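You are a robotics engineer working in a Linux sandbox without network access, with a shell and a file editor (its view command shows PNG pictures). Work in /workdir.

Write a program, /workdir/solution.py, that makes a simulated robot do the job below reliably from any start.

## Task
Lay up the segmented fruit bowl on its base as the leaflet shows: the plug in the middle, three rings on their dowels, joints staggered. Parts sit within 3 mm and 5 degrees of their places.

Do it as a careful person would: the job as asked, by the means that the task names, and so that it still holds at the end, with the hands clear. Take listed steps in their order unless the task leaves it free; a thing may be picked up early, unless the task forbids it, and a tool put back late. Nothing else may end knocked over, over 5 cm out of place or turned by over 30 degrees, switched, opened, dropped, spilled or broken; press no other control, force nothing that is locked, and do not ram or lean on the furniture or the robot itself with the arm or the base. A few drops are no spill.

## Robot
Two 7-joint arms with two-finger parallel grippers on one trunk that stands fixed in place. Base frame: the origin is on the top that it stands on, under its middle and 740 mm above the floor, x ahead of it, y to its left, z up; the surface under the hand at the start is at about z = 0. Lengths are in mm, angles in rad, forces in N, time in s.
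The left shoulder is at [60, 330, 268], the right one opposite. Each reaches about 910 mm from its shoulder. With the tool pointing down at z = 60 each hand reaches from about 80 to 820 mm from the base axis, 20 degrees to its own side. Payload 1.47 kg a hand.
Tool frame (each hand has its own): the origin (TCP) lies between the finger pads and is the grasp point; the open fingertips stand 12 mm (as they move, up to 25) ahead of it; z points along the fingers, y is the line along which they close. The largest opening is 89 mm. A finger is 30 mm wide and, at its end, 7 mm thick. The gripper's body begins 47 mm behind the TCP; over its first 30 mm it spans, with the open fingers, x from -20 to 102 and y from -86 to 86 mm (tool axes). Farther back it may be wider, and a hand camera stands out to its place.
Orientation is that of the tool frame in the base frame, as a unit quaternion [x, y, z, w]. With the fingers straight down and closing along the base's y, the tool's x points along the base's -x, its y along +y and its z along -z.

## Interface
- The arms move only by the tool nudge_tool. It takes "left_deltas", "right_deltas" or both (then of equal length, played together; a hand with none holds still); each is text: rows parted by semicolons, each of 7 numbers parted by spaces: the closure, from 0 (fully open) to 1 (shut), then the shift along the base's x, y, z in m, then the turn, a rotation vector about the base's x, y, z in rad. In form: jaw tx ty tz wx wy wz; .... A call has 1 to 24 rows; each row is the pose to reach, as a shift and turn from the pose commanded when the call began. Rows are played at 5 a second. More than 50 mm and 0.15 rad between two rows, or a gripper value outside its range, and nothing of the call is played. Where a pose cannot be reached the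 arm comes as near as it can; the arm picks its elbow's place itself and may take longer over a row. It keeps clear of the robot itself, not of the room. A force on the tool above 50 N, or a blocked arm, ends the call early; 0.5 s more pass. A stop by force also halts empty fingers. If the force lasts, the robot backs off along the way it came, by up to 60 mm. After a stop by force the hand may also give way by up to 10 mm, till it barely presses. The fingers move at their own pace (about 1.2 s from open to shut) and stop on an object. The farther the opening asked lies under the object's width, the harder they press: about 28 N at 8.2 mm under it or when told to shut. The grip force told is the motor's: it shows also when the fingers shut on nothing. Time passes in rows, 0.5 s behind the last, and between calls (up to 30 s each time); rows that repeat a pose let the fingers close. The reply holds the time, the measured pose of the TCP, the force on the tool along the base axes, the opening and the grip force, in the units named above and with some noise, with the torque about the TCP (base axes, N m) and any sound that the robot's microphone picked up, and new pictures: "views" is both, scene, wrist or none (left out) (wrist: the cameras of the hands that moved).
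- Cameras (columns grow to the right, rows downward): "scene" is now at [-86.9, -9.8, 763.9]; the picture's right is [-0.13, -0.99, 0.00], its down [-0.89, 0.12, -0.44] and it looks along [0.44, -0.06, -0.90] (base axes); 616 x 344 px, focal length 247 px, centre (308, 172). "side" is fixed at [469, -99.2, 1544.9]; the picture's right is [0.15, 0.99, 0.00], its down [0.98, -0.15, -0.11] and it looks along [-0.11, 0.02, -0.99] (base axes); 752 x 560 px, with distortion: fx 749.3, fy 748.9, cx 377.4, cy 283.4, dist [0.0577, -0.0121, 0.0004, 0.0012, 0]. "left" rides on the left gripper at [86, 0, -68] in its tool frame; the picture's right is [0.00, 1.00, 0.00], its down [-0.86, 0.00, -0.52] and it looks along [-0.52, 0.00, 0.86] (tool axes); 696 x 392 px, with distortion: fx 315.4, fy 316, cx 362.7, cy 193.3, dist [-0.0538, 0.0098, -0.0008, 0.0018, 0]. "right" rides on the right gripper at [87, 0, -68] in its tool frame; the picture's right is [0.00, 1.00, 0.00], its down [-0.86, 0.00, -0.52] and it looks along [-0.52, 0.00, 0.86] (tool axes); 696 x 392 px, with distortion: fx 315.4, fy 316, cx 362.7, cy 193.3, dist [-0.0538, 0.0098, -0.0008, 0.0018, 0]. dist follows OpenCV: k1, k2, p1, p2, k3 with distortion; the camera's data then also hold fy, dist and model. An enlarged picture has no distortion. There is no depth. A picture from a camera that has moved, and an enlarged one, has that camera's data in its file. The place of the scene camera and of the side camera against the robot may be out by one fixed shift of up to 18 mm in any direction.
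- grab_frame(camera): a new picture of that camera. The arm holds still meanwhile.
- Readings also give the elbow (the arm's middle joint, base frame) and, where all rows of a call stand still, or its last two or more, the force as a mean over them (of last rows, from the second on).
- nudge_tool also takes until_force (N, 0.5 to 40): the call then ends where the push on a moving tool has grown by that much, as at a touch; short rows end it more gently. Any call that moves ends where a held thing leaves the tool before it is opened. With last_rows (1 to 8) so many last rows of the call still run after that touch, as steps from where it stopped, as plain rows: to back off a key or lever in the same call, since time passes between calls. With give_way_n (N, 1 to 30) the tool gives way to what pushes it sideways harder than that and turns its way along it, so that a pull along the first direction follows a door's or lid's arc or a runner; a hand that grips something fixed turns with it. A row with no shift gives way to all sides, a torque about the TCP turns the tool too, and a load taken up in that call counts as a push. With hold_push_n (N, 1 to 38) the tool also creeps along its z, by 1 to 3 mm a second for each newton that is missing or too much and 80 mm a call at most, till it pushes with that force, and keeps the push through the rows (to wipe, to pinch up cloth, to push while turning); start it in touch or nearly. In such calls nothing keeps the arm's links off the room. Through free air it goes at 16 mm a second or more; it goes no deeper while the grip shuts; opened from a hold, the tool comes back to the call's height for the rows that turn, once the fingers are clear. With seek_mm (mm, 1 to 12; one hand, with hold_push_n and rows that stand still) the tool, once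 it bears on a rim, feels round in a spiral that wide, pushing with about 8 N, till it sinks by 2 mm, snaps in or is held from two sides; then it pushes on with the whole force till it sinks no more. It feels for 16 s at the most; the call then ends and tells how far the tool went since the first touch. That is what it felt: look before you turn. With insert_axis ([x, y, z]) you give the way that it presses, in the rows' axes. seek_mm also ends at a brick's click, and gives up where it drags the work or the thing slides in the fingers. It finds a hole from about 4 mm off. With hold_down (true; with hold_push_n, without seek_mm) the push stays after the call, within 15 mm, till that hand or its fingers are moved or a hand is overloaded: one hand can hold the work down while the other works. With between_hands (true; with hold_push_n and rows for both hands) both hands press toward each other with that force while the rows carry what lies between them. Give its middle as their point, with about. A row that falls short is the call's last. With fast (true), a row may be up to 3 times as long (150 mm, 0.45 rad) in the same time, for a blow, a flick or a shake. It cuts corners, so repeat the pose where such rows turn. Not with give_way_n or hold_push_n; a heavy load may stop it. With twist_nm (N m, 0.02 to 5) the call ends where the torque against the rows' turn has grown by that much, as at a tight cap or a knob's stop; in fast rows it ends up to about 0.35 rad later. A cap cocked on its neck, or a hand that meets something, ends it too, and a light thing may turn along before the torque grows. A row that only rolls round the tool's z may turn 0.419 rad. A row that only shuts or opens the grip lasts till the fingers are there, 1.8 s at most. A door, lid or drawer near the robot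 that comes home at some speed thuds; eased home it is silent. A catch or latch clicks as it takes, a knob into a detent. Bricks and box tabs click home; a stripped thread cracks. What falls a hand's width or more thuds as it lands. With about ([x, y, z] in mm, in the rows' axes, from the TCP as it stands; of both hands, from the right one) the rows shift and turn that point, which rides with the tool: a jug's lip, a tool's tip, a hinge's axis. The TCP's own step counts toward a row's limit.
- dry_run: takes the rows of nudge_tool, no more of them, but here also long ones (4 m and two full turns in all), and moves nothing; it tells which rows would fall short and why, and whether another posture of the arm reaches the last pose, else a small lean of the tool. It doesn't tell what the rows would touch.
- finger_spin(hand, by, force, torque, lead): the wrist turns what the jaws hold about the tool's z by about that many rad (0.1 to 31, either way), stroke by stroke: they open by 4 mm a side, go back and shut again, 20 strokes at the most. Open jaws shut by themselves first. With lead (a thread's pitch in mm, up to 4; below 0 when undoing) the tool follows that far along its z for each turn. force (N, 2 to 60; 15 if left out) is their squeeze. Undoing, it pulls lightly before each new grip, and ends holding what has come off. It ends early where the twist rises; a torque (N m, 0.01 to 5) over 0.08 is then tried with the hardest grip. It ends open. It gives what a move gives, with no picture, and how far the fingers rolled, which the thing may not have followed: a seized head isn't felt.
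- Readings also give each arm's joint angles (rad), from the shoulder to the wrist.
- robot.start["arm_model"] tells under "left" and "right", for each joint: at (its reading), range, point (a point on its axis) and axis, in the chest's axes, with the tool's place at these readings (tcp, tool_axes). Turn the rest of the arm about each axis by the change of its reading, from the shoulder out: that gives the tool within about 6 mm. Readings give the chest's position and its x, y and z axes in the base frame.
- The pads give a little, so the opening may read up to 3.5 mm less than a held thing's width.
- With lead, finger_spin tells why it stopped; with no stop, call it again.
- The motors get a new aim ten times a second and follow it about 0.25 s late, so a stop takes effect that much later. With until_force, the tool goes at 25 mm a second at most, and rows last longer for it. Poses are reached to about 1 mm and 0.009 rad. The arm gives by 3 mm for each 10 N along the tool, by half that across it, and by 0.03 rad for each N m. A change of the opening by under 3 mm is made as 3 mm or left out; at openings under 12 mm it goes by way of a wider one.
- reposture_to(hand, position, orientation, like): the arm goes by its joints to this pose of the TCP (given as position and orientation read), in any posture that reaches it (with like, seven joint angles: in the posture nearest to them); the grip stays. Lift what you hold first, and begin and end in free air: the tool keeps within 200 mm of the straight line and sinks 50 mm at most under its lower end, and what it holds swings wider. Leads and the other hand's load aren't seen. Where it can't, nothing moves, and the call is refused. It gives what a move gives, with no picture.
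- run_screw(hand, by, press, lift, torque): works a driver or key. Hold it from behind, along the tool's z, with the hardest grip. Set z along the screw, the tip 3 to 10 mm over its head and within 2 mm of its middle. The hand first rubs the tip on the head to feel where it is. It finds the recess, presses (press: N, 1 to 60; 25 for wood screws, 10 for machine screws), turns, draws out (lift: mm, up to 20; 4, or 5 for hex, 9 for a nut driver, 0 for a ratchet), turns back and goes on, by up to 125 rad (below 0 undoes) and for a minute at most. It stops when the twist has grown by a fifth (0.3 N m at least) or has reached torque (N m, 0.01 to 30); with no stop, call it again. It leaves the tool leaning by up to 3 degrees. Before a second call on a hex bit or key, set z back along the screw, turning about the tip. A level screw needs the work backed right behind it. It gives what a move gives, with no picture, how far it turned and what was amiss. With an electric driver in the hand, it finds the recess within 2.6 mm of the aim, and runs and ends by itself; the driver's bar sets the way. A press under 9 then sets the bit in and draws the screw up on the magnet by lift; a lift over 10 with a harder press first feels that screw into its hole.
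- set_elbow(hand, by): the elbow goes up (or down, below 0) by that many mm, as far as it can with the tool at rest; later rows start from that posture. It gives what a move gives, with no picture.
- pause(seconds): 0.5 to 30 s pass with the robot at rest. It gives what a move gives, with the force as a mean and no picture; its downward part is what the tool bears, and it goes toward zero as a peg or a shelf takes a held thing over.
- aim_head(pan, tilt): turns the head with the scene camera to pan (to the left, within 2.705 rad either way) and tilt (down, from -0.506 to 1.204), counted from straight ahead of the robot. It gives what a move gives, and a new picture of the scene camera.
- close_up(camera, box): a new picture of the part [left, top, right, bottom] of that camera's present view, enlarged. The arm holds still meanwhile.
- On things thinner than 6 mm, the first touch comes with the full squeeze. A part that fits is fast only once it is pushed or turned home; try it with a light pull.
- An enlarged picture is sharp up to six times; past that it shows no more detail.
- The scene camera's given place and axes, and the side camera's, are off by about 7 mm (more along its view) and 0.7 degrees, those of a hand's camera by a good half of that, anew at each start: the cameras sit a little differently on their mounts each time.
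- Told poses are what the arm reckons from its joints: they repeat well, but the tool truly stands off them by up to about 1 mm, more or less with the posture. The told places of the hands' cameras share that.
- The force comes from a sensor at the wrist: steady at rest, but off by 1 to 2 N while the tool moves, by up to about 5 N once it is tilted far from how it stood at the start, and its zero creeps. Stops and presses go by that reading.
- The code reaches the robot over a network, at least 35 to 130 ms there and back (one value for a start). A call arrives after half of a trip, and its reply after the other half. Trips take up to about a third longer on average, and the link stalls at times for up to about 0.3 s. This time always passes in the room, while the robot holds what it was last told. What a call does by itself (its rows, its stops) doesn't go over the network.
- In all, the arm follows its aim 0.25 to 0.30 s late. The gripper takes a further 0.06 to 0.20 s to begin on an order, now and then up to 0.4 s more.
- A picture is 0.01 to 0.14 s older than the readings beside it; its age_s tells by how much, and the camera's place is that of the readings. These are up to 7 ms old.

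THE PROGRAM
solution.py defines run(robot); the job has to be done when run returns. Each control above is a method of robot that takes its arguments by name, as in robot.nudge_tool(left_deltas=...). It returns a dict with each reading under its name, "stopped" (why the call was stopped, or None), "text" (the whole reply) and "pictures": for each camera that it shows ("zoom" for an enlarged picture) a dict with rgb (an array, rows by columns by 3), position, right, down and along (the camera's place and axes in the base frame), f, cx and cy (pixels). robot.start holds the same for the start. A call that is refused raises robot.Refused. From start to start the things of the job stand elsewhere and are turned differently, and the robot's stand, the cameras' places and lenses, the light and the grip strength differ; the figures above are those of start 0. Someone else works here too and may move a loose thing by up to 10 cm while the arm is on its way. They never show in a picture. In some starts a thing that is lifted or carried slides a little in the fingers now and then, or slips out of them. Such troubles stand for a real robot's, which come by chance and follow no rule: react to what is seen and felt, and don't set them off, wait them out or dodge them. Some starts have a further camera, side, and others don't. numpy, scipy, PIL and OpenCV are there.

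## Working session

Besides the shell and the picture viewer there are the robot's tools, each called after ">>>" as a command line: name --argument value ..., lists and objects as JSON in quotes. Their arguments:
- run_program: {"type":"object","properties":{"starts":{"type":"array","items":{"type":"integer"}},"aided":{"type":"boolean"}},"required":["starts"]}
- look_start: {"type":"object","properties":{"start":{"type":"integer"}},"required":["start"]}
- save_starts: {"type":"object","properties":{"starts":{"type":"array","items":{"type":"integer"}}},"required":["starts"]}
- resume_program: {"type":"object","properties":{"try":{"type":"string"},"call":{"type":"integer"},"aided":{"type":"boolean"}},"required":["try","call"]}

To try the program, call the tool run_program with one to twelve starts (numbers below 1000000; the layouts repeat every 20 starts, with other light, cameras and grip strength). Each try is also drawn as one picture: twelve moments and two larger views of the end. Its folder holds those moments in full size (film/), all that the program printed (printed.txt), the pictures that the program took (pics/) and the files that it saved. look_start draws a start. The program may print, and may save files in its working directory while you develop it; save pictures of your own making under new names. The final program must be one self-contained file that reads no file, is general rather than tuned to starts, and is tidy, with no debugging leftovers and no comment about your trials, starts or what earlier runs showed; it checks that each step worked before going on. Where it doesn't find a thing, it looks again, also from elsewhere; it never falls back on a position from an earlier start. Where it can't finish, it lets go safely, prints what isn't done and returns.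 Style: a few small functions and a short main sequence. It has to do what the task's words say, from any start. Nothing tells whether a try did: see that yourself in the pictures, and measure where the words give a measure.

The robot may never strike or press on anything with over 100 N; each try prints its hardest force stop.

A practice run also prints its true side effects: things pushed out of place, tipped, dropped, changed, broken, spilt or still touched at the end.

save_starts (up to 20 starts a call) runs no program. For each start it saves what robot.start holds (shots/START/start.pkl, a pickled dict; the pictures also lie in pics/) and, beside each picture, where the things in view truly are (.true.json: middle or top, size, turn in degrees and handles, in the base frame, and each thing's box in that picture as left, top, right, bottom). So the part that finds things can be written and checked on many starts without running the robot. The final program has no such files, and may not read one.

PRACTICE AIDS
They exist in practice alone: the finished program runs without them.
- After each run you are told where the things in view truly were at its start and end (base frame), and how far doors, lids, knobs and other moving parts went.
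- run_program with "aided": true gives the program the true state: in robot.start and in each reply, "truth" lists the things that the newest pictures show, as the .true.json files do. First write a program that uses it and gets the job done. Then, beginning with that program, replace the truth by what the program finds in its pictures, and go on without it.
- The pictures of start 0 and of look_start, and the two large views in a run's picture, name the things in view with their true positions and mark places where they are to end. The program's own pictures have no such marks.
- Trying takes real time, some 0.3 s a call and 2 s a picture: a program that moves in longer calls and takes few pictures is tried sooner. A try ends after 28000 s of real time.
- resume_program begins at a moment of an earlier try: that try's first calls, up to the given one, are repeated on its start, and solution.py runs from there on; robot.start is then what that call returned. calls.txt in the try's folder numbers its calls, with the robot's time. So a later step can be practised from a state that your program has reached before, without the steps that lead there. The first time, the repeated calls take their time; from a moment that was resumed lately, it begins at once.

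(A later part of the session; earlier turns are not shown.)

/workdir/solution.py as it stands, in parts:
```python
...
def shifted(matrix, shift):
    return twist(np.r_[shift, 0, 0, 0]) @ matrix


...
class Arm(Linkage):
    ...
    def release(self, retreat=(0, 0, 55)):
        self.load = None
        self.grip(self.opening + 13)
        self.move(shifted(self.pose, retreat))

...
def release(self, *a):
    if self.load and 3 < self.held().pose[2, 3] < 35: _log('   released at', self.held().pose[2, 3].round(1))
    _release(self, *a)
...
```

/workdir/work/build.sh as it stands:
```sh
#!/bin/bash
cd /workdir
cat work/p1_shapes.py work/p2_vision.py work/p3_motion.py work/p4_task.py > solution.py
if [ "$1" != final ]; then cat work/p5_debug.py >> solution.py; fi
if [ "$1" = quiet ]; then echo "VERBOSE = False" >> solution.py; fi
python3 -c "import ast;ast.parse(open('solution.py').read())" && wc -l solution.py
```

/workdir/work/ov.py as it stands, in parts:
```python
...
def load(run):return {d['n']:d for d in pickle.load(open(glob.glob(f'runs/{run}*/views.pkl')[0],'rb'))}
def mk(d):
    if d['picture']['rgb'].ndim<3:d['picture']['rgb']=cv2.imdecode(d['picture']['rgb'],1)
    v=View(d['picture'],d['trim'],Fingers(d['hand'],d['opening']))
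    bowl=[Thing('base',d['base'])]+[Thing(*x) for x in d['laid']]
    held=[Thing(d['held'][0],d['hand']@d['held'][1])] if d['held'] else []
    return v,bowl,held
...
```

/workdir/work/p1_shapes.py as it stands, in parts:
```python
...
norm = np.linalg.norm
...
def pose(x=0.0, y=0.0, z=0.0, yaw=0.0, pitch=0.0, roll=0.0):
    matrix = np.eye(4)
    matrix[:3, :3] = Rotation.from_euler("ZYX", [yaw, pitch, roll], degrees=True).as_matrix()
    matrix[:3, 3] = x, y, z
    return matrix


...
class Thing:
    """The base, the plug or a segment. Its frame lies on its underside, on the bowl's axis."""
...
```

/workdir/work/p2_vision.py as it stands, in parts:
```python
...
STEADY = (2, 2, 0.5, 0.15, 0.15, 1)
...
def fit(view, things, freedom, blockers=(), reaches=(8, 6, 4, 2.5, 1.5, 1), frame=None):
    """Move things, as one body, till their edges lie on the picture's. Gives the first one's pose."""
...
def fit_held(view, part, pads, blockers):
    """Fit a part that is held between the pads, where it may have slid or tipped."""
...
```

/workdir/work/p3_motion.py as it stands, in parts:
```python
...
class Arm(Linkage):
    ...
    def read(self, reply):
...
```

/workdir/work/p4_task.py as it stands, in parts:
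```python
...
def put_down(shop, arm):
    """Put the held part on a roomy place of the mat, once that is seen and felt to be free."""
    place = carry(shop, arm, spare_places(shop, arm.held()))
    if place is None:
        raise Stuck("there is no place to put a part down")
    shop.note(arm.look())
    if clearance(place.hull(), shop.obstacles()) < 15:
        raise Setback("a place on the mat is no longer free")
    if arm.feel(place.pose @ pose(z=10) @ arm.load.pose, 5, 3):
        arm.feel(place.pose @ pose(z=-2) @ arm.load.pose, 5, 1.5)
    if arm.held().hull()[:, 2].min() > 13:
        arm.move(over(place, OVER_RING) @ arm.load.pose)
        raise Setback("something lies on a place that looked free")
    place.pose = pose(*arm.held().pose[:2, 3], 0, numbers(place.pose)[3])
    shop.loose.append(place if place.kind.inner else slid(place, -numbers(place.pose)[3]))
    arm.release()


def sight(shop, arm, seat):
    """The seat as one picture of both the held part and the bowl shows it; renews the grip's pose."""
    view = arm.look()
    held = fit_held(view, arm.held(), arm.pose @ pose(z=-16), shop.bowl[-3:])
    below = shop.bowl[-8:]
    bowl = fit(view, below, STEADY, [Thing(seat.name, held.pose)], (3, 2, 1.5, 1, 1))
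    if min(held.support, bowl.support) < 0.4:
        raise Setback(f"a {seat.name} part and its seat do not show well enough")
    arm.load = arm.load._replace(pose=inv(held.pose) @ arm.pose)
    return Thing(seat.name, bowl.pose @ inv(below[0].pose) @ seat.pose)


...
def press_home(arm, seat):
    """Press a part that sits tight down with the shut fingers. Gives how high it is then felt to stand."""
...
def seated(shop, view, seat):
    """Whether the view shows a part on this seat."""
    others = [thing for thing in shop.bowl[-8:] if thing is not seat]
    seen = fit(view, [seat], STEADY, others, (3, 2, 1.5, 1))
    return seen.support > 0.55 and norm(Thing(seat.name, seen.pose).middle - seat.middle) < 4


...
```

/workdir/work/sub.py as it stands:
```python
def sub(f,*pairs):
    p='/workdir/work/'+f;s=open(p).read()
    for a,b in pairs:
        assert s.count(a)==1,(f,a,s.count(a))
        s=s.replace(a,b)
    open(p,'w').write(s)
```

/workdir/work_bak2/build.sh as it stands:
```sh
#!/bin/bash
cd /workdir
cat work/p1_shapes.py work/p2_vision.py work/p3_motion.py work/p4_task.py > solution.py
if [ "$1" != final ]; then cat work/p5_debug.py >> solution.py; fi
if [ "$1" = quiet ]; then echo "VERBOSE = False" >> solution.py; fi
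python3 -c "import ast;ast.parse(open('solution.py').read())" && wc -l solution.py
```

```bash
cd /workdir && grep -h -B1 "pressed" runs/03[1-5]*/printed.txt | grep -v "^--" | awk '/insert/{h=$0; sub(/.*insert /,"",h); split(h,a," "); z=($0 ~ / 5[45]\.\]/)?"p":"s"; s=z a[1]} /pressed/{printf "%s>%s ", s, $NF}'; echo; sed -n '/ 291|/,/ 530|/p' runs/035_start64/printed.txt | cut -c1-150 | head -50
```

```text
p4.0>0.9 p2.0>0.4 s10.1>0.0 p4.4>1.0 s10.3>-0.5 s1.5>-0.6 s10.3>-0.3 p2.1>0.7 p8.4>0.0 p5.5>1.1 p5.4>-0.3 s9.8>-0.6 p3.2>0.7 p4.7>1.0 s9.5>-0.5 p2.9>0.5 s8.8>0.3 p2.7>1.0 p3.9>1.1 p2.2>0.6 p2.3>0.7 s10.0>-0.3 s9.8>0.0 p4.0>0.6 s9.1>-0.6 p4.7>-1.2 s10.5>0.7 s10.0>-0.2 p2.0>0.4 s9.3>0.0 s4.0>0.0 s9.9>0.0 s9.7>-0.9 p2.7>1.0 p5.2>1.3 s9.8>0.1 p4.5>-1.0 p3.2>0.6 s10.0>-1.0 p3.1>0.7 p2.4>0.9 p2.9>0.8 s9.7>0.0 p4.0>1.0 p4.2>1.1 s9.0>0.0 p4.3>2.3 s10.5>1.0 s9.2>-0.1 s9.9>-0.2 p4.1>0.8 p4.1>1.4 p5.3>1.5 p4.1>0.7 s9.6>-0.3 
[ 291| 386]  note 34 10 missing [] []
[ 296| 393] LAY small [318. 227.] left phi 0 lean 0 w 38 open 52 pull 0 cost 0.0 roll 0 veto 0 1.8s
[ 318| 414]    held 37 small [-1.8  0.3 -4.5  2.5  0.4 -0.2] 0.89 188
[ 318| 414]    fit 37 base [-1.  -1.   0.3  0.6  0.1  0. ] 0.33 479
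a small part and its seat do not show well enough
[ 338| 431] LAY small [300. 297.] left phi 0 lean 0 w 38 open 52 pull 0 cost 0.0 roll 0 veto 0 1.2s
[ 362| 453]    fit 42 base [-2.2 -0.2 -0.8  0.2  0.2  0.1] 0.54 461
[ 364| 457]   insert None [302. 120.  62.] [-0.1  2.2 10.3  0.1 -0.1 -0.1] [-0.8  1.   0.4] w 37.4
[ 371| 465]    fit 46 base [-1.3  0.3 -0.3 -0.1  0.1  0.2] 0.38 453
a small part and its seat do not show well enough
[ 389| 483] LAY small [301. 297.] left phi 0 lean 0 w 38 open 52 pull 0 cost 0.0 roll 0 veto 0 1.0s
[ 424| 513] no choice [('small', array([ 210., -320.]))] True 0.4s
[ 424| 520] FETCH small [ 210. -320.] right phi 13 lean 30 w 38 open 52 pull 0 cost 5.0 roll 0 veto 0 6.6s
[ 468| 552] LAY small [301. 297.] left phi -12 lean 0 w 38 open 52 pull 0 cost 1.0 roll 0 veto 0 1.0s
[ 490| 570]    fit 59 base [-1.6 -0.7  0.3  1.   0.1  0. ] 0.44 561
[ 493| 572]    fit 60 base [-1.4 -0.4 -0.   1.4  0.2 -0. ] 0.43 579
[ 496| 576]    fit 61 base [-0.6 -0.6  0.3  1.8  0.1 -0. ] 0.36 558
a small part and its seat do not show well enough
[ 516| 595] LAY small [300. 297.] left phi -12 lean 0 w 38 open 52 pull 0 cost 1.0 roll 0 veto 0 1.1s
[ 556| 631] LAY medium [429. 199.] left phi 0 lean 0 w 38 open 52 pull 0 cost 0.0 roll 0 veto 0 2.0s
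[ 567| 639]    between 70 False 0.20 [0. 0. 0.]
a medium part is not where it was
[ 573| 646] LAY medium [428. 278.] left phi 0 lean 0 w 38 open 52 pull 0 cost 0.0 roll 0 veto 0 2.0s
[ 608| 679] LAY medium [ 527. -329.] right phi 0 lean 0 w 38 open 52 pull 0 cost 0.0 roll 0 veto 0 1.1s
[ 634| 701]    held 80 medium [-2.3 -0.1 -6.4  1.6  0.1 -0.2] 0.91 183
[ 647| 716] LAY medium [  85. -140.] left phi -12 lean 0 w 38 open 52 pull 0 cost 1.0 roll 0 veto 0 1.3s
[ 666| 731]    LOST [  98.7 -136.5  149.7   13.7    0.    -0.3] 22.2 after 1.4 s (664.3, array([  98.7, -137.1,   73.7]))
a medium part slipped out of the left hand
[ 671| 736]  note 86 6 missing [] []
[ 675| 739] LAY medium [ 117. -150.] left phi -12 lean 0 w 38 open 52 pull 0 cost 1.0 roll 0 veto 0 1.4s
[ 700| 762]    fit 90 base [-1.6 -0.6 -0.2  0.9 -0.1  0. ] 0.56 645
[ 703| 768]    fit 91 base [-1.2 -0.9  0.2  1.   0.1 -0. ] 0.46 609
[ 703| 768]   insert 9.2 [357.   2.  82.] [-1.2 -1.1  9.4  0.9  0.   0. ] [-1.2  0.6  1. ] w 37.8
[ 714| 779]   pressed -0.1
[ 716| 782] no choice [('medium', array([184., 456.]))] True 0.3s
[ 716| 786] FETCH medium [184. 456.] left phi -9 lean 30 w 38 open 52 pull 0 cost 3.0 roll 0 veto 0 4.1s
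[ 755| 814] LAY medium [150. 537.] left phi 0 lean 0 w 38 open 52 pull 0 cost 0.0 roll 0 veto 0 0.5s
[ 776| 831]    held 98 medium [ -1.6  -0.4 -12.    2.3  -1.8  -0.2] 0.83 187
[ 779| 834]    fit 99 plug [ 1.2  0.8  0.3  1.  -0.1  0.1] 0.44 805
[ 783| 841]    fit 100 plug [ 1.9 -0.2 -0.4  0.6  0.1  0.1] 0.57 773
[ 783| 841]   insert 9.9 [247.   2.  82.] [ 1.1 -0.7  9.5  0.9  0.1 -0. ] [-0.7  0.9 -0.1] w 37.4
[ 793| 859]   pressed -0.2
[ 797| 863] LAY large [472. 413.] left phi 0 lean 0 w 33 open 47 pull 0 cost 0.0 roll 0 veto 0 1.3s
[ 834| 905] LAY large [331. 511.] left phi 0 lean 0 w 33 open 47 pull 0 cost 0.0 roll 0 veto 0 0.9s
[ 870| 940] LAY large [ 329. -344.] right phi 0 lean 0 w 33 open 47 pull 0 cost 0.0 roll 0 veto 0 0.9s
[ 894| 962]    held 116 large [-0.1  1.6 -3.7 -0.3  0.9  0.5] 0.94 146
[ 906| 992] LAY large [232. -97.] left phi 12 lean 0 w 33 open 47 pull 30 cost 3.0 roll 0 veto 0 0.8s
[ 945|1043] end: laid 13 pictures 125 []
                                                                                                                                                      
[ 945|1043] end: laid 13 picks 22 gap 1 room right 435.4
```

```bash
cd /workdir && head -3 runs/035_start64/printed.txt | cut -c1-150; grep -c " fit " runs/035*/printed.txt | sed 's/runs.035_start//;s/.printed.txt//' | tr '\n' ' '; python3 work/ov.py 035_start64 37 59 -37 61
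```

```text
[  14|  13] calib 4 [3.41, 2.95, -10.34, 0.46, 0.02, 0.1] [300.2  57.2   0.4] err 0.36
[  29|  29] calib 4 [1.86, 2.66, 4.0, -0.05, -0.13, 0.34] [302.1  57.   -0.3] err 0.48
[  61| 168] bearings: views 10 leaflet [482.1  52.   -1.5] missing [] p[196, 127] l[324, 194] m[85, -140] s[70, 201] m[188, 460] l[233, -95] m[433, 19
51:0 58:0 59:0 60:0 61:2 62:2 63:1 64:13 65:4 66:1 67:11 68:0 
```

View /workdir/work/a.png

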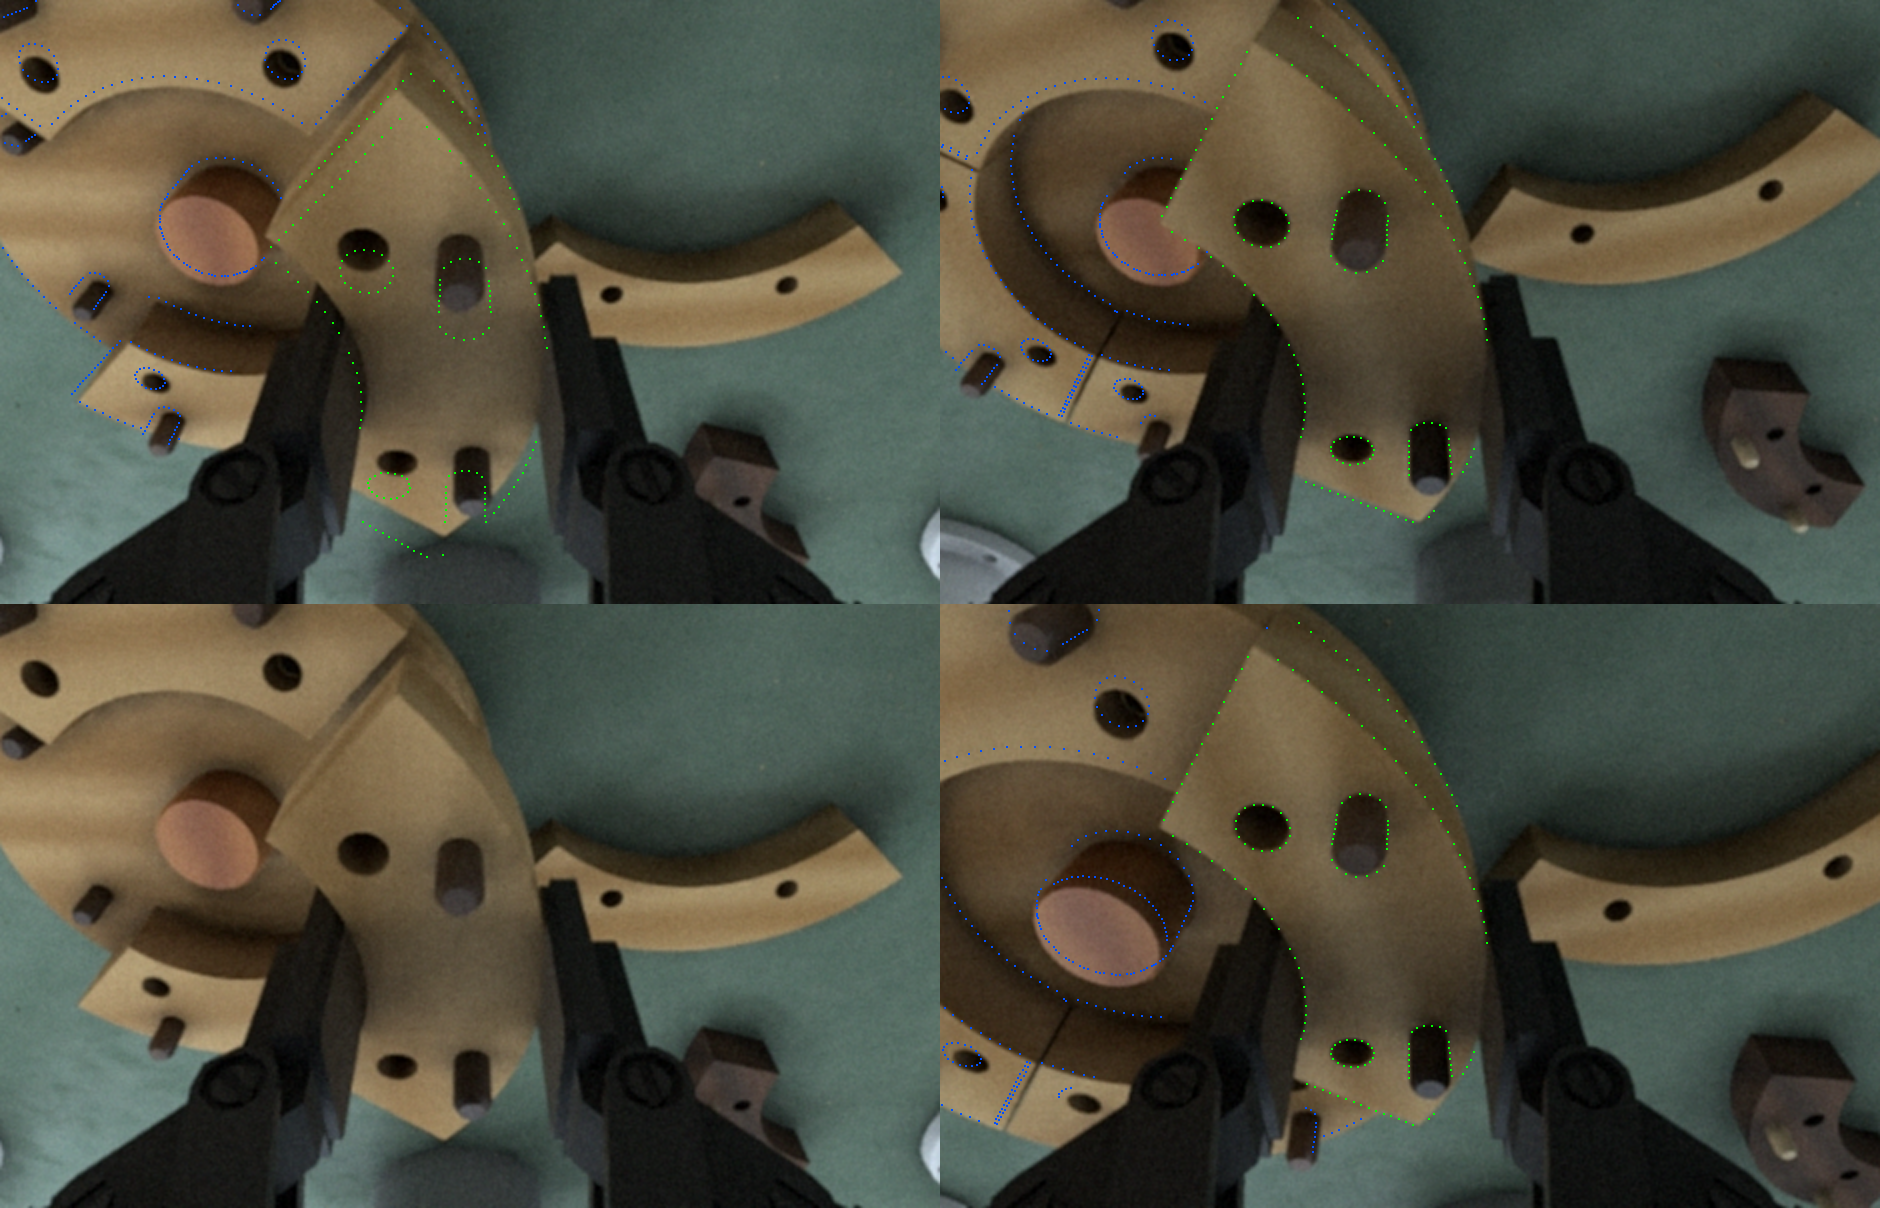

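```bash
cd /workdir && cat > work/t_sight.py <<'E'
exec(open('work/ov.py').read().split("if __name__")[0])
np.set_printoptions(precision=2,suppress=True,linewidth=200)
for run in sys.argv[1:]:
    D=load(run);R=[]
    for n,d in D.items():
        if not d['held'] or norm(d['hand'][:2,3]-d['base'][:2,3])>115:continue
        v,bowl,held=mk(d);h=fit_held(v,held[0],d['hand']@pose(z=-16),bowl[-3:]);H=[Thing(held[0].name,h.pose)]
        r=[fit(v,bowl[-8:],STEADY,H,re) for re in ((3,2,1.5,1,1),(6,4,3,2,1.5,1),(8,6,5,4,3,2,1.5,1))]
        R.append([x.support for x in r])
    R=np.array(R);print(run,len(R),'min',R.min(0),'mean',R.mean(0),'n<.6',(R<0.6).sum(0),'best-of-two min',R[:,:2].max(1).min().round(2),R[:,::2].max(1).min().round(2))
E
python3 work/t_sight.py 035_start64 035_start67 035_start65 035_start61 035_start66; grep -h "calib" runs/03[15]*/printed.txt | sed 's/.*\] \[/[/' | paste - - | cut -c1-80
```

```text
035_start64 49 min [0.33 0.6  0.6 ] mean [0.69 0.75 0.75] n<.6 [11  0  0] best-of-two min 0.6 0.6
035_start67 39 min [0.55 0.55 0.55] mean [0.73 0.73 0.73] n<.6 [2 3 4] best-of-two min 0.55 0.55
035_start65 39 min [0.52 0.65 0.65] mean [0.75 0.76 0.76] n<.6 [2 0 0] best-of-two min 0.65 0.65
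035_start61 39 min [0.63 0.63 0.63] mean [0.77 0.77 0.77] n<.6 [0 0 0] best-of-two min 0.63 0.64
035_start66 39 min [0.63 0.62 0.63] mean [0.76 0.76 0.76] n<.6 [0 0 0] best-of-two min 0.63 0.63
[300.4  56.6  -0.1] err 0.35	[300.7  55.5  -0.5] err 0.20
[349.8 107.2  -0.2] err 0.17	[349.7 107.4   0.1] err 0.22
[349.7 106.7  -0. ] err 0.33	[349.1 106.8   0. ] err 0.37
[349.8 106.8  -0.4] err 0.18	[349.5 107.1   0.2] err 0.24
[349.7 107.    0.2] err 0.17	[350.3 106.6  -0.2] err 0.26
[349.5   6.9  -0.7] err 0.33	[350.    7.    0.1] err 0.13
[349.9 106.5  -0.2] err 0.20	[349.5 107.    0.2] err 0.25
[349.8 106.9  -0. ] err 0.16	[349.8 106.8  -0. ] err 0.20
[350.2 106.8  -0.3] err 0.28	[350.2 106.6  -0.3] err 0.25
[350.  107.2   0.2] err 0.22	[349.8 107.1  -0.1] err 0.20
[349.6 106.7   0.2] err 0.29	[349.7 107.3  -0.1] err 0.23
[ 349.5 -193.4   -0.3] err 0.15	[ 349.7 -192.9    0.2] err 0.20
[349.6 107.   -0.3] err 0.20	[349.8 106.8   0.1] err 0.26
[350.5 106.5   0.2] err 0.35	[349.7 107.1   0.1] err 0.42
[350.3 107.7  -0. ] err 0.17	[349.7 107.7   0. ] err 0.18
[350.4 -93.2  -0.4] err 0.26	[350.4 -93.    0.2] err 0.40
[ 349.9 -192.7   -0.1] err 0.19	[ 350.  -193.1   -0.1] err 0.29
[348.5 107.2   0.2] err 0.34	[349.5 106.9  -0.2] err 0.22
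[349.8 -93.1   0.3] err 0.27	[349.  -92.    0.1] err 0.16
[300.2  57.2   0.4] err 0.36	[302.1  57.   -0.3] err 0.48
[350.  107.   -0.1] err 0.29	[349.3 107.4  -0.3] err 0.54
[349.8 107.   -0.6] err 0.43	[349.3 107.6  -0.1] err 0.41
[350.3 106.2  -0.4] err 0.32	[349.8 107.   -0.4] err 0.30
[350.  107.4   0.3] err 0.16	[350.  107.    0.1] err 0.16
```

```bash
cd /workdir && python3 - <<'E'
exec(open('/workdir/work/sub.py').read())
sub('p4_task.py',
('''[Thing(seat.name, held.pose)], (3, 2, 1.5, 1, 1))''','''[Thing(seat.name, held.pose)], (6, 4, 3, 2, 1.5, 1))'''),
('''    seen = fit(view, [seat], STEADY, others, (3, 2, 1.5, 1))''','''    seen = fit(view, [seat], STEADY, others, (5, 3, 2, 1.5, 1))'''),
('''            arm.release()
            shop.laid.append(seat)
            if height > 1.2 and press_home(arm, seat) > 2.5:
''','''            under_hand = Thing(seat.name, shifted(seat.pose, (arm.held().middle - seat.middle) * (1, 1, 0)))
            arm.release()
            shop.laid.append(seat)
            if height > 1.2 and press_home(arm, under_hand) > 3:
'''))
E
work/build.sh final; rm -rf work_bak4; mkdir work_bak4; cp work/p[1-5]*.py solution.py work_bak4/; grep -n -i "pickle\|open(\|truth\|debug\|_log\|start [0-9]" solution.py; awk 'length>120' solution.py | wc -l; md5sum solution.py; tail -45 solution.py
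```

```text
1553 solution.py
0
55364a61cece7665dea9f1b7dfbdab4f  solution.py
        shop.loose = [part for part in shop.loose if part.name != name]  # to be looked for anew
        raise Setback(f"no {name} part was found within reach")
    take(shop, *choice)


def lay_next(shop, name):
    """Lay one more part of this kind."""
    count = len(shop.laid)
    for _ in range(25):
        try:
            advance(shop, name)
        except Setback as setback:
            print(setback)
            shop.trail = min((arm.pose[:3, 3] for arm in shop.arms), key=lambda place: place[2])
        if len(shop.laid) > count:
            return
    raise Stuck(f"a {name} part could not be laid")


def withdraw(shop):
    """Put down what is still held, and take the hands away from the bowl."""
    for arm in shop.arms:
        with contextlib.suppress(Setback, Stuck, shop.robot.Refused):
            if arm.load and from_top(arm.load):
                put_down(shop, arm)
        with contextlib.suppress(Setback):
            if arm.load:
                arm.feel(shifted(arm.pose, (0, 0, -arm.pose[2, 3])), 5)
                arm.release()
        with contextlib.suppress(Setback):
            if shop.leaflet:
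                shop.park(arm)


def run(robot):
    shop = Shop(robot)
    try:
        get_bearings(shop)
        for name in ORDER:
            while shop.free_seats(name):
                lay_next(shop, name)
    except (Stuck, Setback, robot.Refused) as trouble:
        left = ", ".join(f"{len(shop.free_seats(name))} {name}" for name in ORDER)
        print(f"Not done: {trouble}. Parts still to be laid: {left}.")
    withdraw(shop)
```

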